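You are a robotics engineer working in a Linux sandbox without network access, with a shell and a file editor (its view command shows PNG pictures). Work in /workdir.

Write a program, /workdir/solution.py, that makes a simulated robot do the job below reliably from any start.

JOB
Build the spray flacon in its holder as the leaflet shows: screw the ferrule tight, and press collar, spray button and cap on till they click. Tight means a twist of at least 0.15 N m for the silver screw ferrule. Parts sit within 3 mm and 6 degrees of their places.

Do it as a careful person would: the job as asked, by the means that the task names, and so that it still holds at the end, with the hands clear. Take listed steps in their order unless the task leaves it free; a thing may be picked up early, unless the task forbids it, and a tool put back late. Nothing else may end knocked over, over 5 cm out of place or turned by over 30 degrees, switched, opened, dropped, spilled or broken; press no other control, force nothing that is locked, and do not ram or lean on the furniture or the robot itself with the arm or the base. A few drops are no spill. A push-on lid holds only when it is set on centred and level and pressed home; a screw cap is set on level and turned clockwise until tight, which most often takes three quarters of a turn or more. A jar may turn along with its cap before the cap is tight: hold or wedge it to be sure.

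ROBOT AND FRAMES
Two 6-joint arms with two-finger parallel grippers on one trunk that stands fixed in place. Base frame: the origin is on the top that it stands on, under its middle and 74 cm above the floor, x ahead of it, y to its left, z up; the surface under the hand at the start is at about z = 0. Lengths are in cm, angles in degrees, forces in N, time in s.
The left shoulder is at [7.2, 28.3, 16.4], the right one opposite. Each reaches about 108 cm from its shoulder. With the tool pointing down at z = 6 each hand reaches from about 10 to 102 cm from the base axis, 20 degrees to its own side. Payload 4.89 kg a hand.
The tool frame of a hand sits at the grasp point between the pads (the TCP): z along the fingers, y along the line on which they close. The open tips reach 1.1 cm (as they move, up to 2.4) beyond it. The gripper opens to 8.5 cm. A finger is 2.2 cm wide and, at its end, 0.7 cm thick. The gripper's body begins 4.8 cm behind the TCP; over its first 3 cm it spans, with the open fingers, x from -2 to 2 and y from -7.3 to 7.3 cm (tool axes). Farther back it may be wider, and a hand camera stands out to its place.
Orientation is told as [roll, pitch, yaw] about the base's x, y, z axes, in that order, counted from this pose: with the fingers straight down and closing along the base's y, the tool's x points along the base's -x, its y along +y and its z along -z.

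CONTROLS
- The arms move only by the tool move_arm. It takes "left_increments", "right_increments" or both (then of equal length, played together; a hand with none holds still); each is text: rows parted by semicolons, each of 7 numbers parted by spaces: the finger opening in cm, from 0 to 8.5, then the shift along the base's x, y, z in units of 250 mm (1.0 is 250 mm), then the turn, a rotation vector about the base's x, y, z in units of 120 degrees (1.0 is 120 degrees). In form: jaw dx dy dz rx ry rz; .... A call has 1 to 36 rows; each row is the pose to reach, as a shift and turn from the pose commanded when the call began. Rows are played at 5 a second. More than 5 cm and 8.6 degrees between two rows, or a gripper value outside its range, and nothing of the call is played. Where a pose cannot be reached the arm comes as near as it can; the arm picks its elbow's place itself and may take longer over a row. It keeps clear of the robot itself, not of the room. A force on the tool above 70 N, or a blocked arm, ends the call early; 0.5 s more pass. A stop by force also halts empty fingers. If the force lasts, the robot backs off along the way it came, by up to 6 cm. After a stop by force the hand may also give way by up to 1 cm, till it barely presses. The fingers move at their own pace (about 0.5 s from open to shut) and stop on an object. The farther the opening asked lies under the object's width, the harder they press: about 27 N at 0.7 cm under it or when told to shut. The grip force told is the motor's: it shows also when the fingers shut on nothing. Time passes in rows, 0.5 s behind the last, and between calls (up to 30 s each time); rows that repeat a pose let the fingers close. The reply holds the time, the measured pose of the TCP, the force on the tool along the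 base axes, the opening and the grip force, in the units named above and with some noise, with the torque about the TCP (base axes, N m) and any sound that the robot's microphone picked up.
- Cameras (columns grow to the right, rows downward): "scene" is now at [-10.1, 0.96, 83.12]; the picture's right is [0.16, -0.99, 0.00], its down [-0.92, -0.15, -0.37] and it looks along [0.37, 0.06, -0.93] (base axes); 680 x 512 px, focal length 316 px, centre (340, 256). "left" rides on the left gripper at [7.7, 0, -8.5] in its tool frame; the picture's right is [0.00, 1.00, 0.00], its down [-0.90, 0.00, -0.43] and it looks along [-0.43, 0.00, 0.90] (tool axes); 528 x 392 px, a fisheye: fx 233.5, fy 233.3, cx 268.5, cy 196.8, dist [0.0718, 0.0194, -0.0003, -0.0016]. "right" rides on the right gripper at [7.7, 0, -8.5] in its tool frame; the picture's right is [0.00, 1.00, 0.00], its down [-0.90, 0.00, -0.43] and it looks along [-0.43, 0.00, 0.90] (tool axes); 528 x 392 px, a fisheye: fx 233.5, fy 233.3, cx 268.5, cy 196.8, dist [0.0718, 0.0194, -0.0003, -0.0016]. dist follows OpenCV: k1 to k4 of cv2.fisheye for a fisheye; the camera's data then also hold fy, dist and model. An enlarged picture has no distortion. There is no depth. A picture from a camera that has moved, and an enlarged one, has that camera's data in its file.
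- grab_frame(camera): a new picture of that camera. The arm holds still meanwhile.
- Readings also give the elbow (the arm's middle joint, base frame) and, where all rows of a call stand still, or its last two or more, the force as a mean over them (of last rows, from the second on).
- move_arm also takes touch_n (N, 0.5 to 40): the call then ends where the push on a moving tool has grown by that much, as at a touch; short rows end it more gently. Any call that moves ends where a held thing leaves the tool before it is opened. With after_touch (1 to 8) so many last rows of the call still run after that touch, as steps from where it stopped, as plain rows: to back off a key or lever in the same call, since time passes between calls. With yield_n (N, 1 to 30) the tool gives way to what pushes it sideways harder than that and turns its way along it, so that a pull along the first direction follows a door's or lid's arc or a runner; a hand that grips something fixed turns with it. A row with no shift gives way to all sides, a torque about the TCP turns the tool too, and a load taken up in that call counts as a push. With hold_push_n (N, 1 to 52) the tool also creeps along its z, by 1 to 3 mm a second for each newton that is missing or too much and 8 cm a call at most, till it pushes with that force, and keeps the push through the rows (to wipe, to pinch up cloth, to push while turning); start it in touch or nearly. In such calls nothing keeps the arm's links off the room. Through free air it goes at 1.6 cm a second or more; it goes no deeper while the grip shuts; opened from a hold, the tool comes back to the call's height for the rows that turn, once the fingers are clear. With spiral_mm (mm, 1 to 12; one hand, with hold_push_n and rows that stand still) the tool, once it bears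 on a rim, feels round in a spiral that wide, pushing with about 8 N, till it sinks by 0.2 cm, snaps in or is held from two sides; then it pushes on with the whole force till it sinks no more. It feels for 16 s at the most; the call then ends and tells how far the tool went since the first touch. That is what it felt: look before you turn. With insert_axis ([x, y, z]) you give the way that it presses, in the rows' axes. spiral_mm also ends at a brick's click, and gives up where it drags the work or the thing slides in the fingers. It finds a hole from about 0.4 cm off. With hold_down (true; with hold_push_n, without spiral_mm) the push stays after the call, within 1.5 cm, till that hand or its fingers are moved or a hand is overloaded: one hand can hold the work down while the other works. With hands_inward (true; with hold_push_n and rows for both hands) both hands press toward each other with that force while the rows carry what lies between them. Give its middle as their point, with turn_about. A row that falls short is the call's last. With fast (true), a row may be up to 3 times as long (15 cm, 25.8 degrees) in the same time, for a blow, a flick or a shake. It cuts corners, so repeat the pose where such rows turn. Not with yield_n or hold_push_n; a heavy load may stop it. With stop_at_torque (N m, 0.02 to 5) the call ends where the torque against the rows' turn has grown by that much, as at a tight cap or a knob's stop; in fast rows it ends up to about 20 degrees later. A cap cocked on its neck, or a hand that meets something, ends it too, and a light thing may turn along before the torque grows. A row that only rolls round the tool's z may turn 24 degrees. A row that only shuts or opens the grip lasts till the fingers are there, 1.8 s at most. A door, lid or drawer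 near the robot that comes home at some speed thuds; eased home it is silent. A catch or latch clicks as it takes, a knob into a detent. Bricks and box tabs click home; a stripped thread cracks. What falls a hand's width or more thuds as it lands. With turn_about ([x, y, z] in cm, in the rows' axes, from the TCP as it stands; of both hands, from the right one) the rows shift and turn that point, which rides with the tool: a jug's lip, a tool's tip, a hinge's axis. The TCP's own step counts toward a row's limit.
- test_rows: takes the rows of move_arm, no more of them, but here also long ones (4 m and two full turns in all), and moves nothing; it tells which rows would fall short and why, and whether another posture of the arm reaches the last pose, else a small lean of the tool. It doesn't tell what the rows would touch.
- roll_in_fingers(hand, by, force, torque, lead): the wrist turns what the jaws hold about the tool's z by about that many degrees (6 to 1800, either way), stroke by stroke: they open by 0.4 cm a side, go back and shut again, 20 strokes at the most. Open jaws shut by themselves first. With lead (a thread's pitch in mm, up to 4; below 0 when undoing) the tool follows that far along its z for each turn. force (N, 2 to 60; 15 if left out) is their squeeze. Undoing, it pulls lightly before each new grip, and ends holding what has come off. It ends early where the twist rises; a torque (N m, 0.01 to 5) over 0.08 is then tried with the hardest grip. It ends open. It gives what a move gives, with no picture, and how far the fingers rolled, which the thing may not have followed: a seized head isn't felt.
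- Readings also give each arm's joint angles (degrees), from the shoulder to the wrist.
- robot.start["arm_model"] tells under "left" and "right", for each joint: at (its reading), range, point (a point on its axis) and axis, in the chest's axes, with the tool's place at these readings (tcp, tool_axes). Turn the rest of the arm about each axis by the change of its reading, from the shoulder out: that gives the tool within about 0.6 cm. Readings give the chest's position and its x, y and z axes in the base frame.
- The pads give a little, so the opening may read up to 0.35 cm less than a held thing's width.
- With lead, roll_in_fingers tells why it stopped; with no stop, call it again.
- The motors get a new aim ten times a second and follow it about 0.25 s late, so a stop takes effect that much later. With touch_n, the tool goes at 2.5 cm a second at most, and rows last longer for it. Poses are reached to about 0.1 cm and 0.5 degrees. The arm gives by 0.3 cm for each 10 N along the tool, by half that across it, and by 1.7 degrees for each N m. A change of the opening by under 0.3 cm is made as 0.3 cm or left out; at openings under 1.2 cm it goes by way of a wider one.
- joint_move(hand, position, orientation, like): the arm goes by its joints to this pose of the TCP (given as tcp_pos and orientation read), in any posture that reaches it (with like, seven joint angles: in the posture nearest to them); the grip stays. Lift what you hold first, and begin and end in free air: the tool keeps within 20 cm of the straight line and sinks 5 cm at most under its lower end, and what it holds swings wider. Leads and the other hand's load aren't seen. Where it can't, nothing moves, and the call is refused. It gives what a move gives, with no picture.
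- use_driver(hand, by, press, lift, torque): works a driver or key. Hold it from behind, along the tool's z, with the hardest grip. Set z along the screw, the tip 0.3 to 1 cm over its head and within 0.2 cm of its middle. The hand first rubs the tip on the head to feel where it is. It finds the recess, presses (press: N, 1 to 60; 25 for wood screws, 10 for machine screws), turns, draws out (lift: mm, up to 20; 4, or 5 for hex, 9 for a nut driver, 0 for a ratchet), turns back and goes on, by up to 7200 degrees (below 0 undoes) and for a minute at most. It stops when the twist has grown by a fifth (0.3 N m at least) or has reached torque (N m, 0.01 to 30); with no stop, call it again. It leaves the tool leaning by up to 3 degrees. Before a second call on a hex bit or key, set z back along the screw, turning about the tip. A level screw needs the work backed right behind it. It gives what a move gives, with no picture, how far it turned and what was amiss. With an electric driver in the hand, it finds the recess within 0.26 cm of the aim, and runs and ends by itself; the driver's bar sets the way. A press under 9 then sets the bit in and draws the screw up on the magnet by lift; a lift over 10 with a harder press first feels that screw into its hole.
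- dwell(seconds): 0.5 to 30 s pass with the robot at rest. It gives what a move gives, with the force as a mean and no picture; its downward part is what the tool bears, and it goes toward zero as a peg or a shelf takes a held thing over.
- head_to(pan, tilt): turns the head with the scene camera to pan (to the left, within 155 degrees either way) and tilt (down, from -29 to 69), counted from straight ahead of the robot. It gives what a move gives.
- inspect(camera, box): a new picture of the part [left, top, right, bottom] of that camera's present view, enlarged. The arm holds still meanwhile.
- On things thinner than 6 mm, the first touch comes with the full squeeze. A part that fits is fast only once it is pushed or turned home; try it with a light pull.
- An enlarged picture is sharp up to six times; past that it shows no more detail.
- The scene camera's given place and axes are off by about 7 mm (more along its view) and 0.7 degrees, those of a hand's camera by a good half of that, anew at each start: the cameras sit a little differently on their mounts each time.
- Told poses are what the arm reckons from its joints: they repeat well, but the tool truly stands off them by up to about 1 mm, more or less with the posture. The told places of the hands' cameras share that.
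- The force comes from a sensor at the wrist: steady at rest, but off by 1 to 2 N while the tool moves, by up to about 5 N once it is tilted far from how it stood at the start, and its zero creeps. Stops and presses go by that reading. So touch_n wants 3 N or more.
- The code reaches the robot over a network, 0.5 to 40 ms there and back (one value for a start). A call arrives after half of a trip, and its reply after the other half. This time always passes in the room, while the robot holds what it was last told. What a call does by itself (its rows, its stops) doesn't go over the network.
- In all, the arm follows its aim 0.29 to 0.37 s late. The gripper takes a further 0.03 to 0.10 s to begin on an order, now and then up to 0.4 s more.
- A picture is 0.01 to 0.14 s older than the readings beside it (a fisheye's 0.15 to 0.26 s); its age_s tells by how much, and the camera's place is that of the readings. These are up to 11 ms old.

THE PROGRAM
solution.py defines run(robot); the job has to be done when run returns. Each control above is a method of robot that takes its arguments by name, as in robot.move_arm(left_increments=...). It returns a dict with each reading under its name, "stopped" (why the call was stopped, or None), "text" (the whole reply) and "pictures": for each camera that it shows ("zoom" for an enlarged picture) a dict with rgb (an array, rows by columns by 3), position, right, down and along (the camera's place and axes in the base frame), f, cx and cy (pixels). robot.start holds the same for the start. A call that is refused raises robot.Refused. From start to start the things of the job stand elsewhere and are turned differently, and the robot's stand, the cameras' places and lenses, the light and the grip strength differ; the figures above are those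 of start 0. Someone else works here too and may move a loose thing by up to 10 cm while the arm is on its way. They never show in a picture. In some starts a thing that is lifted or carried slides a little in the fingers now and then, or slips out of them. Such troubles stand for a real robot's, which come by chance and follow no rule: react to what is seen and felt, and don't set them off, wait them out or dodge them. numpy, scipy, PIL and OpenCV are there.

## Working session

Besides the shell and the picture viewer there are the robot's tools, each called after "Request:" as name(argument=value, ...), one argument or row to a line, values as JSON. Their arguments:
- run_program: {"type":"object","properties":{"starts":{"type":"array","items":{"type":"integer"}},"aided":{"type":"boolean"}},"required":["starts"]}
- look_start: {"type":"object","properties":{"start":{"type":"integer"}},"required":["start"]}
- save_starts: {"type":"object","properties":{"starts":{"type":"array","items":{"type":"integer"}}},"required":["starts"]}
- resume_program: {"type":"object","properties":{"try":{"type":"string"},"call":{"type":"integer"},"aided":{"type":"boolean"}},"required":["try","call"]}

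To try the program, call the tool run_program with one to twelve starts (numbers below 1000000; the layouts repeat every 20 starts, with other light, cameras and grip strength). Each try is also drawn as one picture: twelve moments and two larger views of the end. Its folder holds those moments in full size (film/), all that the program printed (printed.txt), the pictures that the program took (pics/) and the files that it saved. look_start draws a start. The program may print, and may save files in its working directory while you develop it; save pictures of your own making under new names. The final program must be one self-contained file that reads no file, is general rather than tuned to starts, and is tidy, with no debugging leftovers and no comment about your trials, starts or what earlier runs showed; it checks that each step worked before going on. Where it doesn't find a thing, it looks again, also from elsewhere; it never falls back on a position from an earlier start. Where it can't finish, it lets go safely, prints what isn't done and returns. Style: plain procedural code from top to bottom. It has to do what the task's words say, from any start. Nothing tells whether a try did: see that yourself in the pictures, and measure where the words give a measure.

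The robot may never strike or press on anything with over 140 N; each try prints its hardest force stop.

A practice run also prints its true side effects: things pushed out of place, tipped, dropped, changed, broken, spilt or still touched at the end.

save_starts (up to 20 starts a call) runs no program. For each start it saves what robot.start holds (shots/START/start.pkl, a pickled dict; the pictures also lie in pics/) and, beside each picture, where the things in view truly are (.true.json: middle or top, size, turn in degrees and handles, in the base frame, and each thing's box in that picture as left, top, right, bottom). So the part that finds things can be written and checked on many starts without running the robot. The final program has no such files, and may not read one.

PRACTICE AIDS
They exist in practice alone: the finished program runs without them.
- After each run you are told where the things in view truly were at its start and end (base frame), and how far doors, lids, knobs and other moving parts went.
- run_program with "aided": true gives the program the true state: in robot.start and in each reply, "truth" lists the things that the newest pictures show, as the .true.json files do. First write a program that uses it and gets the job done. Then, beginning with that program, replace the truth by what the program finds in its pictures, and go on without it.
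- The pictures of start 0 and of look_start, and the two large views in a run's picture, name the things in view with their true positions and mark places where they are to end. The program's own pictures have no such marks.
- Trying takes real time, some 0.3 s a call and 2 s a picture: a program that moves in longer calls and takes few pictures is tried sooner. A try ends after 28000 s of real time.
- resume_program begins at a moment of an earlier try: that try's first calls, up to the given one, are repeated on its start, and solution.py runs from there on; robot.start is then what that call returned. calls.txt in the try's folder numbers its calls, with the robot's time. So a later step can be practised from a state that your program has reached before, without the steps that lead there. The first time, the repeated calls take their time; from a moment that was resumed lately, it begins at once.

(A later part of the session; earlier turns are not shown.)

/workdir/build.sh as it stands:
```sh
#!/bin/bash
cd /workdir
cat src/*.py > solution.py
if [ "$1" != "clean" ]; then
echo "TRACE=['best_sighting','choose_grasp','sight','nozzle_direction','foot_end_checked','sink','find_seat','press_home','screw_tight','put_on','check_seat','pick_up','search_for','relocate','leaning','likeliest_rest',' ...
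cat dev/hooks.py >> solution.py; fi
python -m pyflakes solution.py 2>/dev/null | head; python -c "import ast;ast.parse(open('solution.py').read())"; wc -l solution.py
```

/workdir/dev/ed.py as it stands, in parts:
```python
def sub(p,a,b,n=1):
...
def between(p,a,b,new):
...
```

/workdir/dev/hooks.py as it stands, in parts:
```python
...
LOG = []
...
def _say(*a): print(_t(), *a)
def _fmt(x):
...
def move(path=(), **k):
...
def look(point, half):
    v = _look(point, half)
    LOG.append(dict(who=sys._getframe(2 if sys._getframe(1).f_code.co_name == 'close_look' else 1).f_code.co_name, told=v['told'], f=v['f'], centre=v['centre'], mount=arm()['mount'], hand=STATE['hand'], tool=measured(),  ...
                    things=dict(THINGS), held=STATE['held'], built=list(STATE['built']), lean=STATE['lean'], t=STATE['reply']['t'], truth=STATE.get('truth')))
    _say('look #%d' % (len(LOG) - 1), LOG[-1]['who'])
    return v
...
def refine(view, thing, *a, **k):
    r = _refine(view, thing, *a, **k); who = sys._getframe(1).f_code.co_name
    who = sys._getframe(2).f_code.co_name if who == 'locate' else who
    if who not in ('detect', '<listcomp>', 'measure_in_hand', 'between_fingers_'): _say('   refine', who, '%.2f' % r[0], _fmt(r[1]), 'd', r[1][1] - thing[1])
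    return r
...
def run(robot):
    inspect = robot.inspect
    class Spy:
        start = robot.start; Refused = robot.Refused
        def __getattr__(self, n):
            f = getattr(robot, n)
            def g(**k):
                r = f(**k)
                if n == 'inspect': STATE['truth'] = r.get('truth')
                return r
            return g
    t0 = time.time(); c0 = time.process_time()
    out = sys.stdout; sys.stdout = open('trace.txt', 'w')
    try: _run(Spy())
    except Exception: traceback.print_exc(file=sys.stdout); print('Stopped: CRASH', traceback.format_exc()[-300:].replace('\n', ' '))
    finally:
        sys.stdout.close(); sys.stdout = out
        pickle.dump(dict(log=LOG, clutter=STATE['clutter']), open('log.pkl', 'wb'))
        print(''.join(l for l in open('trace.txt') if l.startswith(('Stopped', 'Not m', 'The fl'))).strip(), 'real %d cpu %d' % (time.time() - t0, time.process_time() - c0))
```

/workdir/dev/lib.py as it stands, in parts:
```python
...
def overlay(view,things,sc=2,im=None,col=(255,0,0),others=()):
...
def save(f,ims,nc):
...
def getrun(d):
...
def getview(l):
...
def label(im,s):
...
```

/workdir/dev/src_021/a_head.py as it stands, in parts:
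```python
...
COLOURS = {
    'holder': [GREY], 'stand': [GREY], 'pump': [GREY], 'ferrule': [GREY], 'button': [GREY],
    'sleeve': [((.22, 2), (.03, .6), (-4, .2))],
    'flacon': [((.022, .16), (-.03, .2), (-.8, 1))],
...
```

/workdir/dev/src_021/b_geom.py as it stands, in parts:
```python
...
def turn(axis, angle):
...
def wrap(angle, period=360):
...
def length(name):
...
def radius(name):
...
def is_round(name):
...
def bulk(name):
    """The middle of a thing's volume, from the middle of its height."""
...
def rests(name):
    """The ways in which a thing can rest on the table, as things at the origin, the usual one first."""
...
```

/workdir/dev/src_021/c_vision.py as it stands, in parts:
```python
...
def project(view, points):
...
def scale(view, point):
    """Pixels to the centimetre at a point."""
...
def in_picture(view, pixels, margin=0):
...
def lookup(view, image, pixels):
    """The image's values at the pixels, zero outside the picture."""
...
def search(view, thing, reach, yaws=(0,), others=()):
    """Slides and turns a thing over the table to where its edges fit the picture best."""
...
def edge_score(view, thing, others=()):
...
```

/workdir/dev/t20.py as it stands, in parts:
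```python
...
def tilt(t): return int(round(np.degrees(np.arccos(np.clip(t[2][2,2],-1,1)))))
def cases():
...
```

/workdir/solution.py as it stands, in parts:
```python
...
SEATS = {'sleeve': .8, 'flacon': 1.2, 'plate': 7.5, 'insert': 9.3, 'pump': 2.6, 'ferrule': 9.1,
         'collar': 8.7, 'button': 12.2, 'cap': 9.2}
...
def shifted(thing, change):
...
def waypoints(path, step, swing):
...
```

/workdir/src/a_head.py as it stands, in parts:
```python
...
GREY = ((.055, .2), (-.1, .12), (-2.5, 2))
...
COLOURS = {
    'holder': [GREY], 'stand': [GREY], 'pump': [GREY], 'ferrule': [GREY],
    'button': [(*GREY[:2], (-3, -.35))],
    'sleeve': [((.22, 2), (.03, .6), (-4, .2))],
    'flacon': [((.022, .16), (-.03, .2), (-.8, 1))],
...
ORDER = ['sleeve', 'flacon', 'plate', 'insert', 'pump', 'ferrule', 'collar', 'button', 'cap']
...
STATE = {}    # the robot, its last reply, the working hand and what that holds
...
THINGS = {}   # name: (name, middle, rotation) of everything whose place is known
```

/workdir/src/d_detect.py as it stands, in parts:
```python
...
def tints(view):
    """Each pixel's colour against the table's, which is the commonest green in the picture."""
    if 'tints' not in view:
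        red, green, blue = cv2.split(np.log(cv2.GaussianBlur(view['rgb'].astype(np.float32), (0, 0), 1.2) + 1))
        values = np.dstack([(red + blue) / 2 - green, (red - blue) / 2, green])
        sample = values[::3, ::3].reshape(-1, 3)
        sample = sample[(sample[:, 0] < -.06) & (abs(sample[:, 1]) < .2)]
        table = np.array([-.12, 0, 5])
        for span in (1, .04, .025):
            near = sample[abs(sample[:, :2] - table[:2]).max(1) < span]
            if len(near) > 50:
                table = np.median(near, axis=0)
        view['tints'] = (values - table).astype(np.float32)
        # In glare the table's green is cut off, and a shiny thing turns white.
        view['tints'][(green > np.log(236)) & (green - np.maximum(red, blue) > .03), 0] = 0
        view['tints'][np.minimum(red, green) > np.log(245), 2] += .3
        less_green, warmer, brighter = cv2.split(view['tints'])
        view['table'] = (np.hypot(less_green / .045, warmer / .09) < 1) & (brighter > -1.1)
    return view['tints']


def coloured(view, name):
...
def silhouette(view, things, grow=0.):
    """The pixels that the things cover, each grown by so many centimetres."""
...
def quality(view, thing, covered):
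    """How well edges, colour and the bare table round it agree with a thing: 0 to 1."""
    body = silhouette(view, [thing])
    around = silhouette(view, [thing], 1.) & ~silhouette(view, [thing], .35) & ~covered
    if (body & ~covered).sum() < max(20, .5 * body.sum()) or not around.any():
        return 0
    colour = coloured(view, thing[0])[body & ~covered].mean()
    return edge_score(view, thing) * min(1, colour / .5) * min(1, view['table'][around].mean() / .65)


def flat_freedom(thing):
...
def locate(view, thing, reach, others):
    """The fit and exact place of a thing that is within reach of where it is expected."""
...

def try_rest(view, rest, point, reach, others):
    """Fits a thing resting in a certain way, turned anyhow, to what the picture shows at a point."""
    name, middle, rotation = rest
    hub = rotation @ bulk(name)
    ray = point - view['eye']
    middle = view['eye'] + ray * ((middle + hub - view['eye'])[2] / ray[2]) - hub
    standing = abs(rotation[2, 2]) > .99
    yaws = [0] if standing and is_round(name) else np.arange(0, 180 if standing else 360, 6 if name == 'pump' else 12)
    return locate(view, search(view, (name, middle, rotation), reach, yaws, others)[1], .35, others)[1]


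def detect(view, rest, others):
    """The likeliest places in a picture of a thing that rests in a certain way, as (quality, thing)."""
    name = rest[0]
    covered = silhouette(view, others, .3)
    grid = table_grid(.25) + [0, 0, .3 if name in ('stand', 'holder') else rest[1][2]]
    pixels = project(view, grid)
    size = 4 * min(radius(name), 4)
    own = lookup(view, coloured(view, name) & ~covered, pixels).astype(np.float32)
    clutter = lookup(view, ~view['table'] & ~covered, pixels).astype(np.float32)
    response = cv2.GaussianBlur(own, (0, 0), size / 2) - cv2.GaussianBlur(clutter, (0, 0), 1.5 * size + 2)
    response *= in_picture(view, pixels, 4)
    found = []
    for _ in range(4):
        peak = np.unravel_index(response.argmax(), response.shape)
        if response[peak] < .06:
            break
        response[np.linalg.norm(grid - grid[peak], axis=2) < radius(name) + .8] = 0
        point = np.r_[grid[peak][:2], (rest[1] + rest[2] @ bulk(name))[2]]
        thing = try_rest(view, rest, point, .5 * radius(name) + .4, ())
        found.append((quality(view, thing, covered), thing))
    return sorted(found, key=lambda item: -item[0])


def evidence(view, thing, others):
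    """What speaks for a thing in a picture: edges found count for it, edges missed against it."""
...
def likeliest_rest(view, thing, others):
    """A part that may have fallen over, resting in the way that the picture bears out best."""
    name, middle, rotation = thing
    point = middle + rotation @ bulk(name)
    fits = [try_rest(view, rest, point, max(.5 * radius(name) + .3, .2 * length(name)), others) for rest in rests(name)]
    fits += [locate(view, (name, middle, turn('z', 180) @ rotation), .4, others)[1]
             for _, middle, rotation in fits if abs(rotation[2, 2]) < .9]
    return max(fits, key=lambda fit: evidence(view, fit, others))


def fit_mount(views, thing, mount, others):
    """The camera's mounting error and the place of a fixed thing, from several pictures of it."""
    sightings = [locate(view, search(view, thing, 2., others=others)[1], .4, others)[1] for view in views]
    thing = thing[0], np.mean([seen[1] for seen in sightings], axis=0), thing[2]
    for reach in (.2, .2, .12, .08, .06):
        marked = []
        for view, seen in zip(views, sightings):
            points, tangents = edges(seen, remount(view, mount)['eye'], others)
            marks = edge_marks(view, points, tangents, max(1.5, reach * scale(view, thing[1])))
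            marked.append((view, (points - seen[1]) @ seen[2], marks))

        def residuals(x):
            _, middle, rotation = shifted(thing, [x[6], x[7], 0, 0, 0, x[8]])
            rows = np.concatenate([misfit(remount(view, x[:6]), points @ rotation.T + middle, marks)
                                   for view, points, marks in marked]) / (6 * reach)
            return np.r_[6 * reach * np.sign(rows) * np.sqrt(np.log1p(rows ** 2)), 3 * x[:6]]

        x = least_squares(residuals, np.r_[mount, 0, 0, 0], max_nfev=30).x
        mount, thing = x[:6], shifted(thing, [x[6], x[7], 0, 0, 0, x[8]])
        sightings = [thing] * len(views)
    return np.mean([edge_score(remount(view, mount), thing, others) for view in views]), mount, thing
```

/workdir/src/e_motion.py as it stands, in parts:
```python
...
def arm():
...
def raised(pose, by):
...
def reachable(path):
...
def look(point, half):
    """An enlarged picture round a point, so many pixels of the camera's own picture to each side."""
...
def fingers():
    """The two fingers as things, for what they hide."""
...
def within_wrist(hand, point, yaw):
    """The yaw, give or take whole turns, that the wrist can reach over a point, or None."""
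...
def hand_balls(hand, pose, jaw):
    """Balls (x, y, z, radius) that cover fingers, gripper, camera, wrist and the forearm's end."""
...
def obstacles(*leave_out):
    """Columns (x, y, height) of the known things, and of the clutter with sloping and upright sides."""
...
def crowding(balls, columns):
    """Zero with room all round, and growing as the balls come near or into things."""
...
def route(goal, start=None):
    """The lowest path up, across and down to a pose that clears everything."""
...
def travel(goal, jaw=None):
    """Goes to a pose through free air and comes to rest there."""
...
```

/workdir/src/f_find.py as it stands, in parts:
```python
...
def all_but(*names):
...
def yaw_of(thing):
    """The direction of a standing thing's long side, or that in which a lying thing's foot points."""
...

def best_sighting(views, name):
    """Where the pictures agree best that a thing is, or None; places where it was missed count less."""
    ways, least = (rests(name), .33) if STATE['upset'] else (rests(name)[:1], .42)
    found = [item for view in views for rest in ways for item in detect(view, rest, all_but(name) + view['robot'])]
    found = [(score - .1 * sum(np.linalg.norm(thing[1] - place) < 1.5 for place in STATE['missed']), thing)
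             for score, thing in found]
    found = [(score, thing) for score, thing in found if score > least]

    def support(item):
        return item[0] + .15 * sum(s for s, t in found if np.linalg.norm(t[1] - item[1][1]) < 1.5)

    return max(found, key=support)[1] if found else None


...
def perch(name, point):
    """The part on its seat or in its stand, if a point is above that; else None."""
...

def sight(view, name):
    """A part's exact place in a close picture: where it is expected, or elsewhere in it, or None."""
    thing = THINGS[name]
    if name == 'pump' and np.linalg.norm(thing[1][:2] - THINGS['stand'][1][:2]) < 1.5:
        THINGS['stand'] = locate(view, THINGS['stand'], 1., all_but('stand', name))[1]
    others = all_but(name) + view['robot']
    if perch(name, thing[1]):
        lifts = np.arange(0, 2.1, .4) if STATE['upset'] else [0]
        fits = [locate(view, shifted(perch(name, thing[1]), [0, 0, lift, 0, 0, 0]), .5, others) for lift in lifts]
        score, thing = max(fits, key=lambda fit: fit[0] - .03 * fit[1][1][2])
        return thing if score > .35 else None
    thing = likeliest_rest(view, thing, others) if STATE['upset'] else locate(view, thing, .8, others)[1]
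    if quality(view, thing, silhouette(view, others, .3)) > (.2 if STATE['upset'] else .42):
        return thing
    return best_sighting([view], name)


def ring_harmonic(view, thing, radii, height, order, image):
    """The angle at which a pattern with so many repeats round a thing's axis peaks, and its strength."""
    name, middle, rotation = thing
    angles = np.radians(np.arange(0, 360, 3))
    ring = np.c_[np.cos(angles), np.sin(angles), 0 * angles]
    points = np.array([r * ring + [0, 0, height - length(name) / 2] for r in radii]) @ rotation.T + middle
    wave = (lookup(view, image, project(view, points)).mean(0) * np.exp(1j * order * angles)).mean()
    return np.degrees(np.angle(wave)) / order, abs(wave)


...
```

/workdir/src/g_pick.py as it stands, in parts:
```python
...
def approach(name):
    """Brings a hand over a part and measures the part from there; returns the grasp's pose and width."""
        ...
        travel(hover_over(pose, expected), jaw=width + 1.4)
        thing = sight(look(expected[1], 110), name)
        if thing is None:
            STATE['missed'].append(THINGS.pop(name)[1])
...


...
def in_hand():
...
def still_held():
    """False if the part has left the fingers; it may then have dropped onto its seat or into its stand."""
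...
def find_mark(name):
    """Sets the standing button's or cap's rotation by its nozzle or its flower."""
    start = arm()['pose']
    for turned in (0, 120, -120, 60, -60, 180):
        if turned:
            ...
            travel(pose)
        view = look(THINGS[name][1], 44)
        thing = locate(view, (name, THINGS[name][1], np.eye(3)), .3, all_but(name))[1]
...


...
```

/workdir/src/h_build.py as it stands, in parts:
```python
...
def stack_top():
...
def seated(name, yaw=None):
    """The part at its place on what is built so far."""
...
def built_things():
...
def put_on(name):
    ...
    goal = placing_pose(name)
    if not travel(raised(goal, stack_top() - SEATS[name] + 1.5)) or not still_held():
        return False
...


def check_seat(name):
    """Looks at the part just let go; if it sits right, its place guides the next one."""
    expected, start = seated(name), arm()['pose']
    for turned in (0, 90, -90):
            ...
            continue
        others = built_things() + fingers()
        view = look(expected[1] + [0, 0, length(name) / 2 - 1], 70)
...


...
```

View /workdir/pics/t24.png

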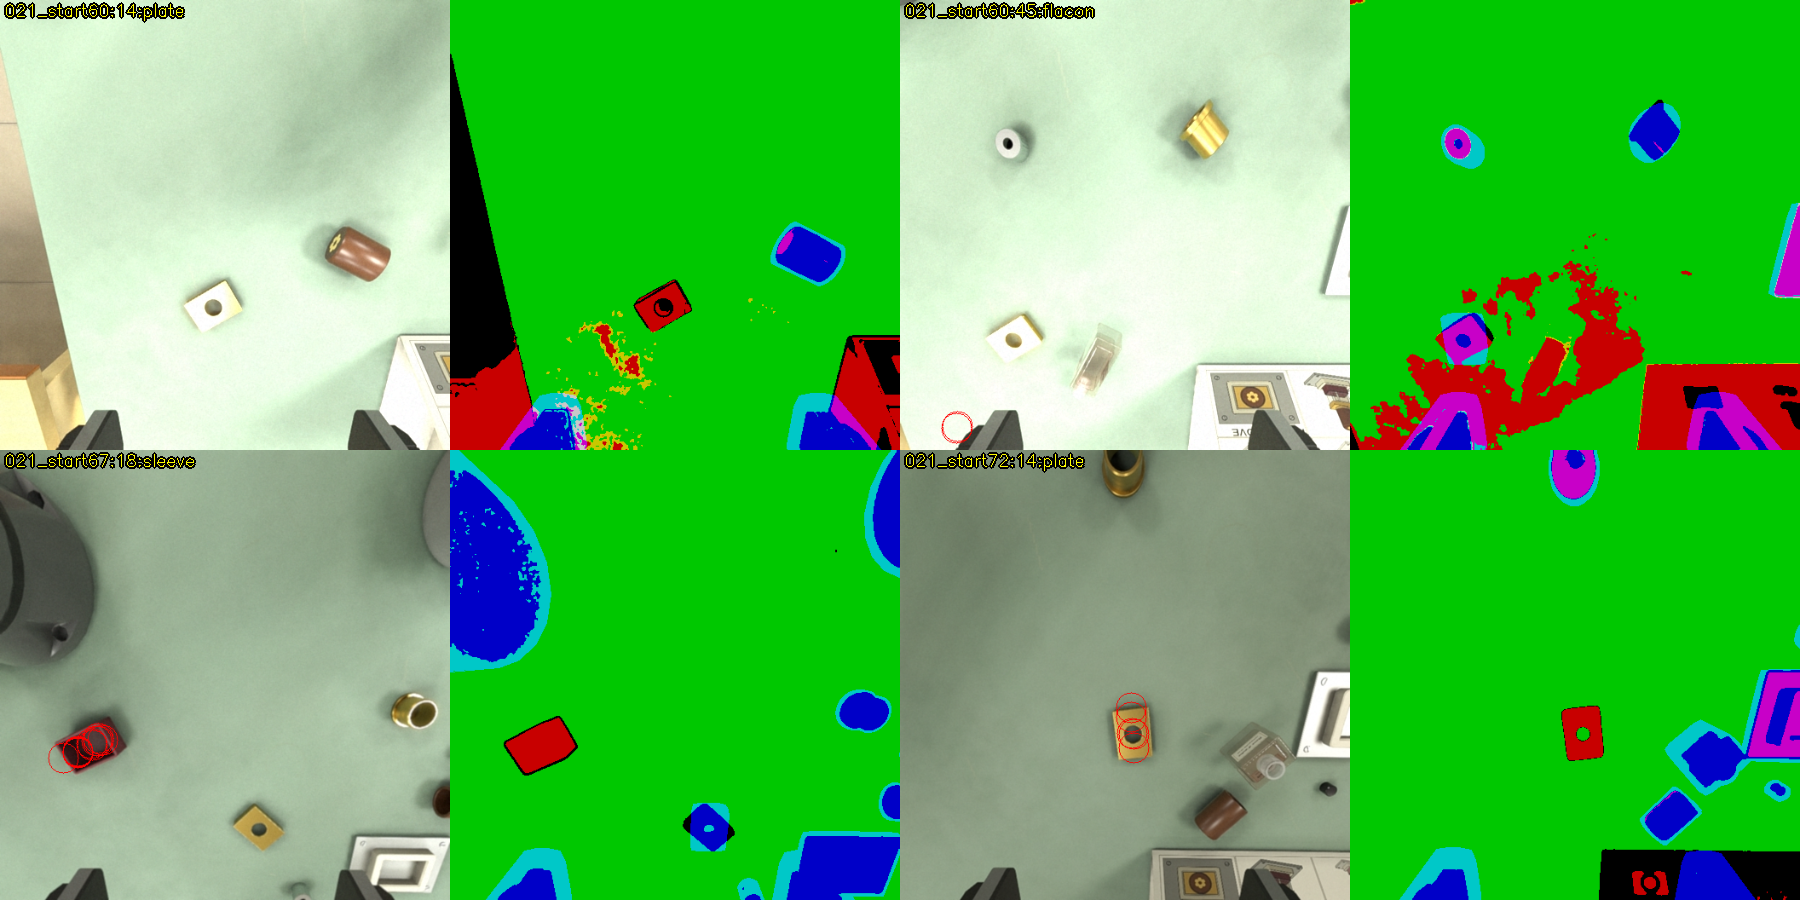

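```bash
cd /workdir && cat > /tmp/e3.py <<'E'
exec(open('dev/ed.py').read())
sub('src/d_detect.py',"""        view['tints'][np.minimum(red, green) > np.log(245), 2] += .3
""","""        view['white'] = np.minimum(red, green) > np.log(245)
        view['tints'][view['white'], 2] += .3
""")
sub('src/d_detect.py',"""    colour = coloured(view, thing[0])[body & ~covered].mean()
    return edge_score(view, thing) * min(1, colour / .5) * min(1, view['table'][around].mean() / .65)
""","""    colour = coloured(view, thing[0])[body & ~covered].mean()
    bare = view['table'][around].mean() + view['white'][around].mean() / 2
    return edge_score(view, thing) * min(1, colour / .5) * min(1, bare / .65)
""")
between('src/d_detect.py',"    own = lookup(view, coloured(view, name) & ~covered","    found = []","""    own = lookup(view, coloured(view, name) & ~covered, pixels).astype(np.float32)
    clutter, shown = (cv2.GaussianBlur(lookup(view, mask, pixels).astype(np.float32), (0, 0), 1.5 * size + 2)
                      for mask in (~view['table'] & ~covered, ~covered))
    response = (cv2.GaussianBlur(own, (0, 0), size / 2) - clutter / (shown + 1e-3)) * in_picture(view, pixels, 4)
""")
sub('src/f_find.py',"def best_sighting(",'''def viewpoints(name, turns):
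    """Stops where the hand is and then with the hand turned by each angle, risen clear of other things."""
    start = arm()['pose']
    yield
    for turned in turns:
        yaw = within_wrist(STATE['hand'], start, start[3] + turned)
        if yaw is None:
            continue
        pose = np.r_[start[:3], yaw, 0]
        while crowding(hand_balls(STATE['hand'], pose, arm()['jaw']), obstacles(name)) > 1 and pose[2] < 24:
            pose = raised(pose, 3)
        if reachable(route(pose)) and travel(pose):
            yield


def best_sighting(''')
sub('src/g_pick.py',"""        thing = sight(look(expected[1], 110), name)
""","""        sightings = (sight(look(expected[1], 110), name) for _ in viewpoints(name, (120, -120)))
        thing = next(filter(None, sightings), None)
""")
between('src/g_pick.py',"""    start = arm()['pose']
    for turned in (0, 120, -120, 60""","        view = look(THINGS[name][1], 44)","""    for _ in viewpoints(name, (120, -120, 60, -60, 180)):
""")
between('src/h_build.py',"    expected, start = seated(name), arm()['pose']","        others = built_things() + fingers()","""    expected = seated(name)
    for _ in viewpoints(name, (90, -90, 180)):
""")
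E
python /tmp/e3.py; ./build.sh; time python dev/t23.py | sed 's/ [0-9]s//g'
```

```text
1522 solution.py
sleeve 60:17 0: 0.93 t180 e0.1 false 0.11 | 66:19 180: 0.85 t180 e0.0 | 67:18 0: 0.87 t180 e0.2 false 0.46 | 68:19 90: 0.83 t90 e0.1 false 0.24 | 70:18 166: 0.60 t180 e0.4 false 0.01 | 72:18 180: 0.91 t180 e0.2 false 0.15
flacon 60:45 90: none false 0.28 | 66:46 0: 0.67 t0 e0.1 false 0.25 | 67:46 0: 0.64 t0 e0.1 false 0.22 | 68:45 0: 0.65 t0 e0.2 false 0.40 | 70:45 90: 0.47 t90 e2.0 false 0.42 | 72:43 0: 0.60 t0 e0.0 false 0.33
plate 60:14 0: 0.84 t0 e0.1 false 0.09 | 66:14 0: 0.93 t0 e0.1 | 67:14 0: 0.93 t0 e0.1 false 0.17 | 68:14 0: 0.93 t0 e0.0 false 0.12 | 70:14 0: 0.92 t0 e0.0 | 72:14 0: 0.90 t0 e0.1 false 0.41
insert 60:32 69: 0.71 t69 e0.1 | 66:33 0: 0.89 t0 e0.1 | 67:31 0: 0.87 t0 e0.1 | 68:34 180: 0.60 t0 e0.2 false 0.19 | 70:31 0: 0.91 t0 e0.0 | 72:31 180: 0.73 t0 e0.2
pump 60:50 85: 0.46 t85 e0.0 false 0.03 | 66:51 85: 0.48 t85 e0.0 false 0.15 | 67:51 85: 0.48 t85 e0.1 false 0.30 | 68:49 85: 0.48 t85 e0.0 false 0.20 | 70:50 85: 0.51 t85 e0.1 false 0.00 | 72:48 85: 0.52 t85 e0.2 false 0.19
ferrule 60:27 0: 0.74 t0 e0.1 false 0.08 | 66:29 90: 0.44 t90 e0.8 false 0.29 | 67:27 180: 0.77 t180 e0.0 false 0.25 | 68:29 90: 0.58 t90 e0.4 false 0.28 | 70:26 90: 0.52 t90 e0.5 false 0.41 | 72:27 180: 0.65 t0 e0.2 false 0.20
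collar 60:22 97: 0.51 t97 e0.0 | 66:24 0: 0.81 t0 e0.1 | 67:23 97: 0.56 t97 e0.0 false 0.02 | 68:23 0: 0.82 t0 e0.1 false 0.04 | 70:22 0: 0.80 t0 e0.0 | 72:23 0: 0.80 t0 e0.1
button 60:36 90: 0.61 t90 e0.1 false 0.25 | 66:38 90: 0.64 t0 e0.3 false 0.46 | 67:36 90: 0.53 t0 e0.2 | 68:37 90: 0.48 t0 e0.2 false 0.00 | 70:36 0: 0.90 t0 e0.0 false 0.04 | 72:36 90: 0.69 t90 e0.1 false 0.23
cap 60:40 90: 0.63 t90 e0.1 | 66:41 90: 0.78 t90 e0.1 false 0.09 | 67:41 90: 0.48 t90 e0.3 false 0.20 | 68:41 90: 0.59 t90 e0.1 false 0.15 | 70:41 90: 0.66 t90 e0.1 false 0.32 | 72:39 89: 0.42 t90 e0.2 false 0.32
real	0m49.899s
user	1m35.052s
sys	0m0.856s
```

```bash
cd /workdir && cat > dev/t26.py <<'E'
exec(open('/workdir/dev/t20.py').read().split("def work")[0])
def work(c):
    d,i,name,l,t=c; v=getview(l); oth=v['robot']; t0=time.time()
    th=likeliest_rest(v,(name,np.array(t['centre'])+[.3,-.3,0],np.eye(3)) if name!='pump' else (name,np.array(t['centre'])-bulk(name)+[1,1,0],np.eye(3)),oth)
    q=quality(v,th,silhouette(v,oth,.3))
    ok=abs(tilt(th)-t['tilt'])<25 and np.linalg.norm(th[1]-t['centre'])<.6
    return name,t['tilt'],ok,q,'%s:%d q%.2f %s'%(d,i,q,'' if ok else 'BAD t%d'%tilt(th))+(' dy%d'%wrap(yaw_of(th)-t.get('yaw',0)) if 45<t['tilt']<135 else '')
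C=cases(); R=Pool(2).map(work,C)
for n in ORDER:
    for tl in sorted({r[1] for r in R if r[0]==n}):
        G=[r for r in R if r[0]==n and r[1]==tl]
        print(n,tl,'%d/%d'%(sum(r[2] for r in G),len(G)),'minq %.2f'%min(r[3] for r in G),' | '.join(r[4] for r in G if 45<tl<135 or not r[2] or r[3]<.45))
print([c[4] for c in C if c[2]=='ferrule' and c[4]['tilt']==90][0])
E
time python dev/t26.py
```

```text
sleeve 0 10/10 minq 0.79 
sleeve 90 1/1 minq 0.82 68:20 q0.82  dy90
sleeve 166 0/1 minq 0.43 70:19 q0.43 BAD t90
sleeve 180 4/4 minq 0.70 
flacon 0 13/13 minq 0.52 
flacon 90 2/4 minq 0.27 60:46 q0.46  dy125 | 60:47 q0.34  dy125 | 70:46 q0.32 BAD t90 dy-89 | 70:47 q0.27 BAD t90 dy90
plate 0 13/13 minq 0.80 
plate 160 0/1 minq 0.62 51:25 q0.62 BAD t0
insert 0 12/12 minq 0.80 
insert 69 1/1 minq 0.67 60:33 q0.67  dy-107
insert 180 2/2 minq 0.72 
pump 85 1/7 minq 0.00 60:51 q0.06 BAD t85 dy170 | 66:52 q0.00 BAD t85 dy39 | 66:53 q0.08 BAD t85 dy-134 | 67:52 q0.03 BAD t85 dy-13 | 68:50 q0.65  dy114 | 70:51 q0.35 BAD t85 dy-82 | 72:49 q0.00 BAD t85 dy-26
ferrule 0 9/9 minq 0.52 
ferrule 90 4/5 minq 0.00 66:30 q0.48  dy-90 | 68:30 q0.57  dy89 | 68:31 q0.24  dy3 | 70:27 q0.28 BAD t90 dy-23 | 70:28 q0.00  dy-169
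ferrule 180 2/2 minq 0.58 
collar 0 12/12 minq 0.76 
collar 97 3/3 minq 0.40 60:23 q0.59  dy113 | 60:24 q0.64  dy113 | 67:24 q0.40  dy166
button 0 8/8 minq 0.19 66:36 q0.19  | 70:38 q0.32 
button 90 4/4 minq 0.60 60:37 q0.60  dy89 | 67:37 q0.73  dy89 | 67:38 q0.64  dy89 | 68:38 q0.63  dy-90
cap 89 1/1 minq 0.36 72:40 q0.36  dy-95
cap 90 14/14 minq 0.53 60:38 q0.80  dy0 | 60:41 q0.79  dy90 | 60:42 q0.61  dy90 | 66:39 q0.76  dy-1 | 66:42 q0.77  dy91 | 66:43 q0.53  dy90 | 67:39 q0.80  dy-1 | 67:42 q0.78  dy-89 | 67:43 q0.55  dy-89 | 68:39 q0.81  dy-1 | 68:42 q0.62  dy90 | 70:39 q0.75  dy-1 | 70:42 q0.82  dy-90 | 72:37 q0.78  dy0
{'name': 'silver screw ferrule', 'centre': [26.6, 28.5, 1.2], 'size': [2.4, 2.4, 2.6], 'yaw': 139.0, 'tilt': 90, 'foot_top_z': [-0.3, 2.7]}
real	0m59.884s
user	1m51.110s
sys	0m1.948s
```

```bash
cd /workdir && cat > dev/t27.py <<'E'
exec(open('/workdir/dev/t20.py').read().split("def work")[0])
def work(c):
    d,i,name,l,t=c; v=getview(l); oth=v['robot']; L=getrun('021_start'+d)
    o=[x for x in L[:i] if x['who']=='over:'+name]
    th=(name,np.array(t['centre'])+[.3,-.3,0],np.eye(3))
    if o:
        vo=getview(o[-1]); F=sorted([f for r in rests(name) for f in detect(vo,r,[x for n,x in o[-1]['things'].items() if n!=name]+vo['robot'])],key=lambda f:-f[0])
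        if np.linalg.norm(F[0][1][1]-t['centre'])<3: th=F[0][1]
    th=likeliest_rest(v,th,oth); q=quality(v,th,silhouette(v,oth,.3))
    c=project(v,np.array(t['centre'])); h=int(scale(v,th[1])*max(length(name)/2+.8,radius(name)+.8))
    raw=cv2.resize(v['rgb'],None,fx=2,fy=2,interpolation=cv2.INTER_CUBIC); im=overlay(v,[th],2,raw.copy())
    cv2.circle(im,tuple((2*project(v,th[1]-th[2][:,2]*length(name)/2)).astype(int)),5,(0,0,255),-1)
    crop=cv2.resize(cv2.getRectSubPix(im,(4*h,4*h),(float(2*c[0]),float(2*c[1]))),(250,250),interpolation=cv2.INTER_AREA)
    return label(crop,'%s:%d q%.2f t%d e%.1f'%(d,i,q,tilt(th),np.linalg.norm(th[1]-t['centre'])))
C=[c for c in cases() if c[2] in sys.argv[1] and (45<c[4]['tilt']<135 or '%s:%d'%c[:2] in sys.argv[2:])]
save('/workdir/pics/t27.png',Pool(2).map(work,C),7)
E
time python dev/t27.py flacon,pump,ferrule,button,collar,sleeve,insert 66:36 70:38
```

```text
real	0m32.589s
user	0m54.886s
sys	0m0.597s
```

View /workdir/pics/t27.png

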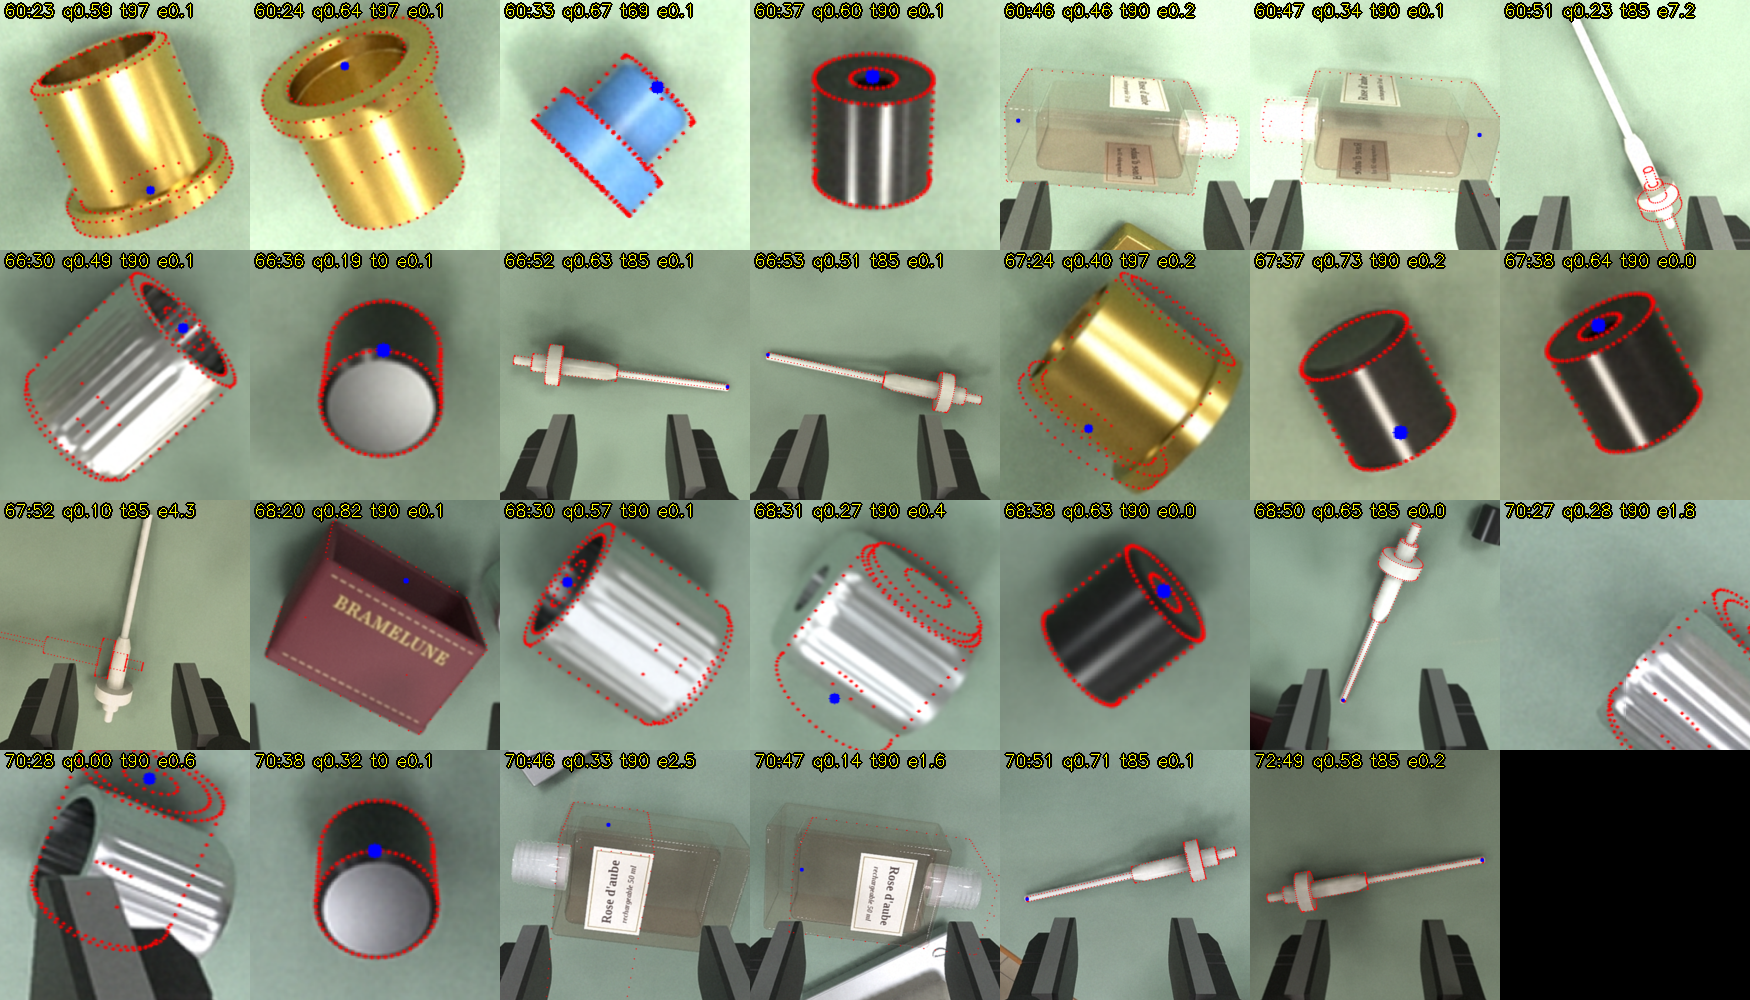

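```bash
cd /workdir && cat > /tmp/e4.py <<'E'
exec(open('dev/ed.py').read())
sub('src/a_head.py',"""'ferrule': [GREY],
    'button': [(*GREY[:2], (-3, -.35))],
""","""'ferrule': [GREY], 'button': [GREY],
""")
between('src/d_detect.py',"def try_rest(","def detect(",'''def rough_fits(view, rest, point, reach, others):
    """A thing resting in a certain way near a point: its best fit, as (score, thing), in each quarter turn."""
    name, middle, rotation = rest
    hub = rotation @ bulk(name)
    ray = point - view['eye']
    middle = view['eye'] + ray * ((middle + hub - view['eye'])[2] / ray[2]) - hub
    standing = abs(rotation[2, 2]) > .99
    yaws = np.arange(0, 180 if standing else 360, 5 if name == 'pump' else 11.25)
    quarters = [[0]] if standing and is_round(name) else np.split(yaws, 2 if standing else 4)
    return [search(view, (name, middle, rotation), reach, quarter, others) for quarter in quarters]


''')
sub('src/d_detect.py',"""        thing = try_rest(view, rest, point, .5 * radius(name) + .4, ())
""","""        thing = max(rough_fits(view, rest, point, .5 * radius(name) + .4, ()), key=lambda fit: fit[0])[1]
        thing = locate(view, thing, .35, ())[1]
""")
between('src/d_detect.py',"    fits = [try_rest(","def fit_mount(","""    reach = max(.5 * radius(name) + .3, .25 * length(name))
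    rough = [fit[1] for rest in rests(name) for fit in rough_fits(view, rest, point, reach, others)]
    fits = [locate(view, fit, .4, others)[1] for fit in rough + [thing]]
    return max(fits, key=lambda fit: evidence(view, fit, others))


""")
E
python /tmp/e4.py; ./build.sh; time python dev/t27.py flacon,pump,ferrule,button,collar,sleeve,insert 66:36 70:38
```

```text
1523 solution.py
real	0m42.333s
user	1m16.989s
sys	0m0.524s
```

View /workdir/pics/t27.png

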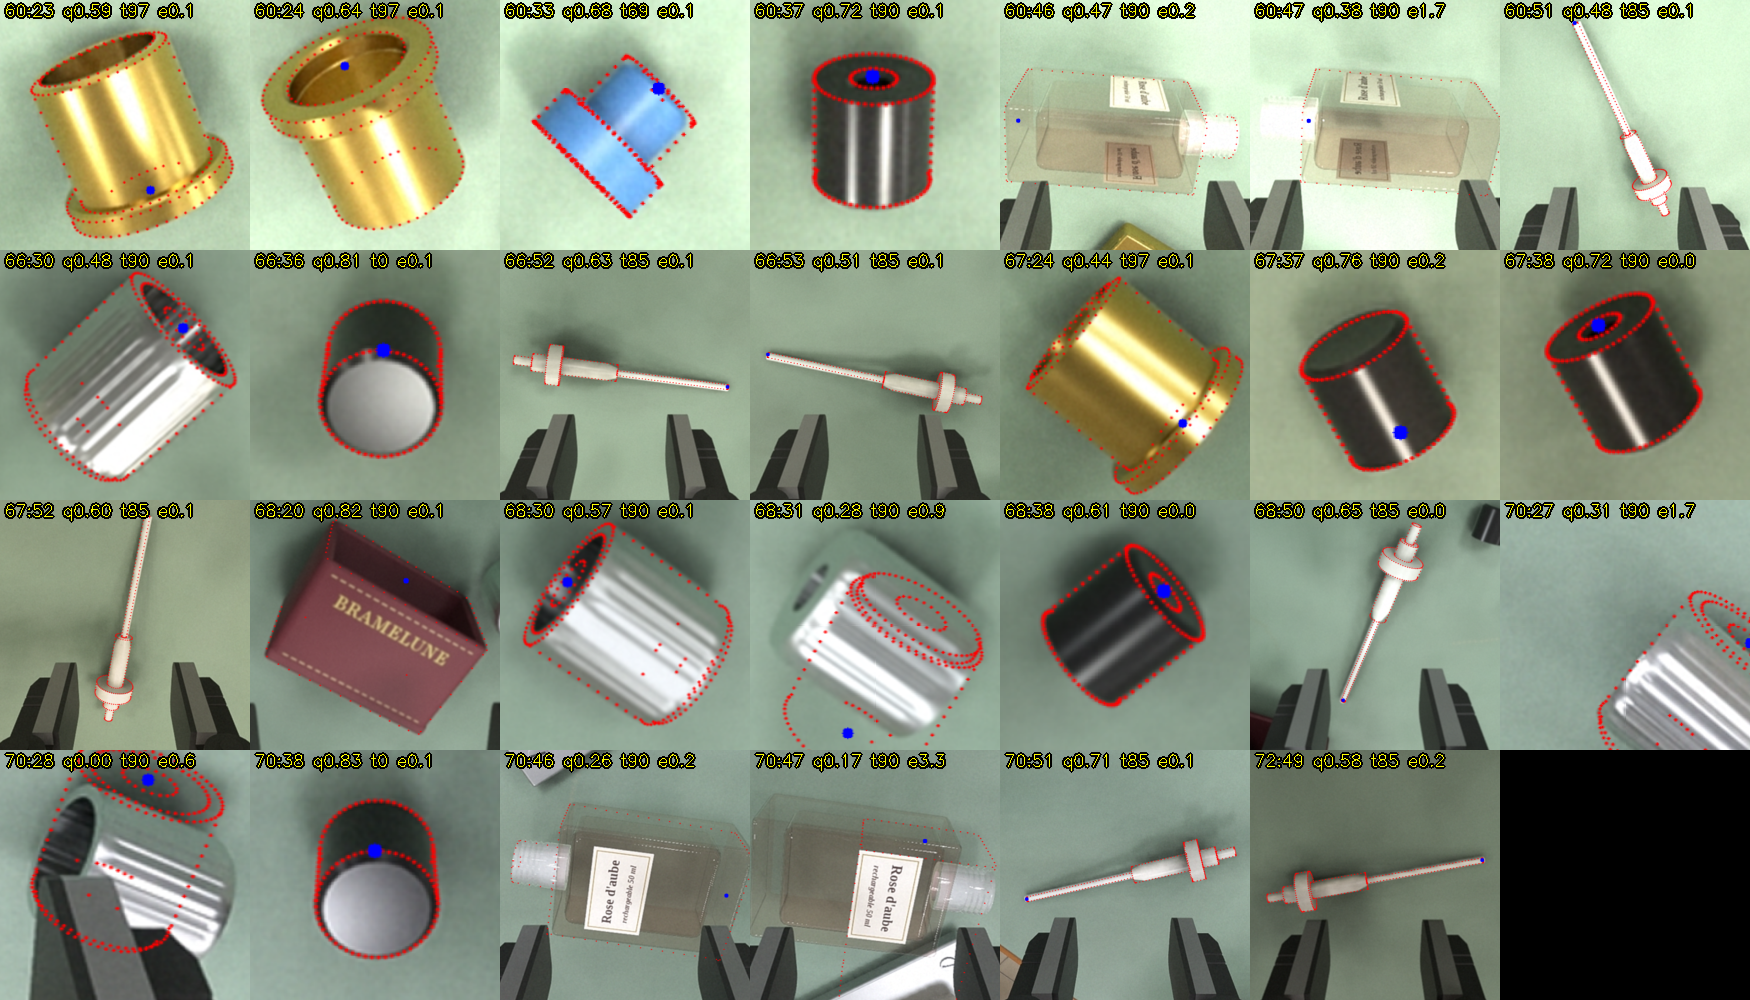

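```bash
cd /workdir && cat > /tmp/e5.py <<'E'
exec(open('dev/ed.py').read())
between('src/f_find.py',"def sight(view, name):","def ring_harmonic(",'''def sight(view, name):
    """A part's exact place in a close picture, where it is expected or elsewhere, as (quality, thing)."""
    thing = THINGS[name]
    if name == 'pump' and np.linalg.norm(thing[1][:2] - THINGS['stand'][1][:2]) < 1.5:
        THINGS['stand'] = locate(view, THINGS['stand'], 1., all_but('stand', name))[1]
    others = all_but(name) + view['robot']
    if perch(name, thing[1]):
        lifts = np.arange(0, 2.1, .4) if STATE['upset'] else [0]
        fits = [locate(view, shifted(perch(name, thing[1]), [0, 0, lift, 0, 0, 0]), .5, others) for lift in lifts]
        score, thing = max(fits, key=lambda fit: fit[0] - .03 * fit[1][1][2])
        return score * (score > .35), thing
    covered = silhouette(view, others, .3)

    def settled(thing):
        thing = likeliest_rest(view, thing, others) if STATE['upset'] else locate(view, thing, .8, others)[1]
        return quality(view, thing, covered), thing

    score, thing = settled(thing)
    elsewhere = best_sighting([view], name) if score < .42 else None
    return max((score, thing), settled(elsewhere), key=lambda fit: fit[0]) if elsewhere else (score, thing)


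''')
sub('src/g_pick.py',"""        sightings = (sight(look(expected[1], 110), name) for _ in viewpoints(name, (120, -120)))
        thing = next(filter(None, sightings), None)
        if thing is None:
""","""        score, thing = 0, None
        for _ in viewpoints(name, (120, -120)):
            score, thing = max((score, thing), sight(look(expected[1], 110), name), key=lambda fit: fit[0])
            if score > .42:
                break
        if score < .24:
""")
E
python /tmp/e5.py; cat > dev/drop2.py <<'E'

# ================= DROP TEST (dev) =================
_travel0 = travel
DROPS = {}
def travel(goal, jaw=None):
    if STATE['held'] and sys._getframe(1).f_code.co_name == 'put_on':
        if not DROPS:
            rng = np.random.default_rng(int(abs(STATE['robot'].start['left_tcp_pos'][0]) * 100) + int(STATE['robot'].start['pictures']['left']['rgb'].sum()) % 1000)
            DROPS.update({n: rng.uniform(.15, 1) for n in rng.choice(ORDER, NDROP, replace=False)}, plan=0)
        name = STATE['held'][0]
        if name in DROPS:
            poses = waypoints(route(np.array(goal, float)), 4.5, 8)
            move(poses[:int(np.ceil(DROPS.pop(name) * len(poses)))])
            _say('DROP', _fmt(in_hand())); STATE['drops'] = STATE.get('drops', []) + [name]
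            move(jaw=STATE['width'] + 1.5, hold=4); move(jaw=0, hold=2)
            return False
    return _travel0(goal, jaw)
E
cat > /tmp/e6.py <<'E'
exec(open('dev/ed.py').read())
sub('src/h_build.py',"if not travel(raised(goal, stack_top() - SEATS[name] + 1.5)) or not still_held():","arrived = travel(raised(goal, stack_top() - SEATS[name] + 1.5))\n    if not still_held() or not arrived:")
sub('dev/hooks.py',"'real %d cpu %d'","STATE.get('drops', ''), [l.split()[1] for l in open('trace.txt') if 'has slipped' in l], 'real %d cpu %d'")
sub('dev/hooks.py',"""    _say('look #%d' % (len(LOG) - 1), LOG[-1]['who'])""","""    near = sorted(STATE.get('truth') or [], key=lambda t: np.linalg.norm(np.subtract(t['centre'], point)[:2]))[:1] if LOG[-1]['who'] == 'approach' else []
    _say('look #%d' % (len(LOG) - 1), LOG[-1]['who'], *[(t['name'], t['centre'], t['tilt']) for t in near])""")
sub('dev/hooks.py',"('detect', '<listcomp>',","('detect', 'likeliest_rest', 'settled', 'sight', '<listcomp>',")
E
python /tmp/e6.py; ./build.sh; echo "NDROP=3" >> solution.py; cat dev/drop2.py >> solution.py; python -m pyflakes solution.py; cat dev/tr.sh
```

```text
1533 solution.py
#!/bin/bash
# tr.sh run from to
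f=$(ls -d /workdir/runs/$1*|head -1)/trace.txt
awk -v a=${2:-0} -v b=${3:-99999} '($1+0>=a && $1+0<=b)' $f | sed "s/stopped in row \([0-9]*\) ([a-z]* hand): /r\1 /; s/  */ /g; s/'touch_n'/t/; s/'hold_push_n'/push/; s/'stop_at_torque'/tq/; s/ {} / /; s/\[ /[/g; s/\. / /g; s/\.\]/]/g; s/ \]/]/g" | cut -c1-${4:-210}
python3.13: No module named pyflakes
```

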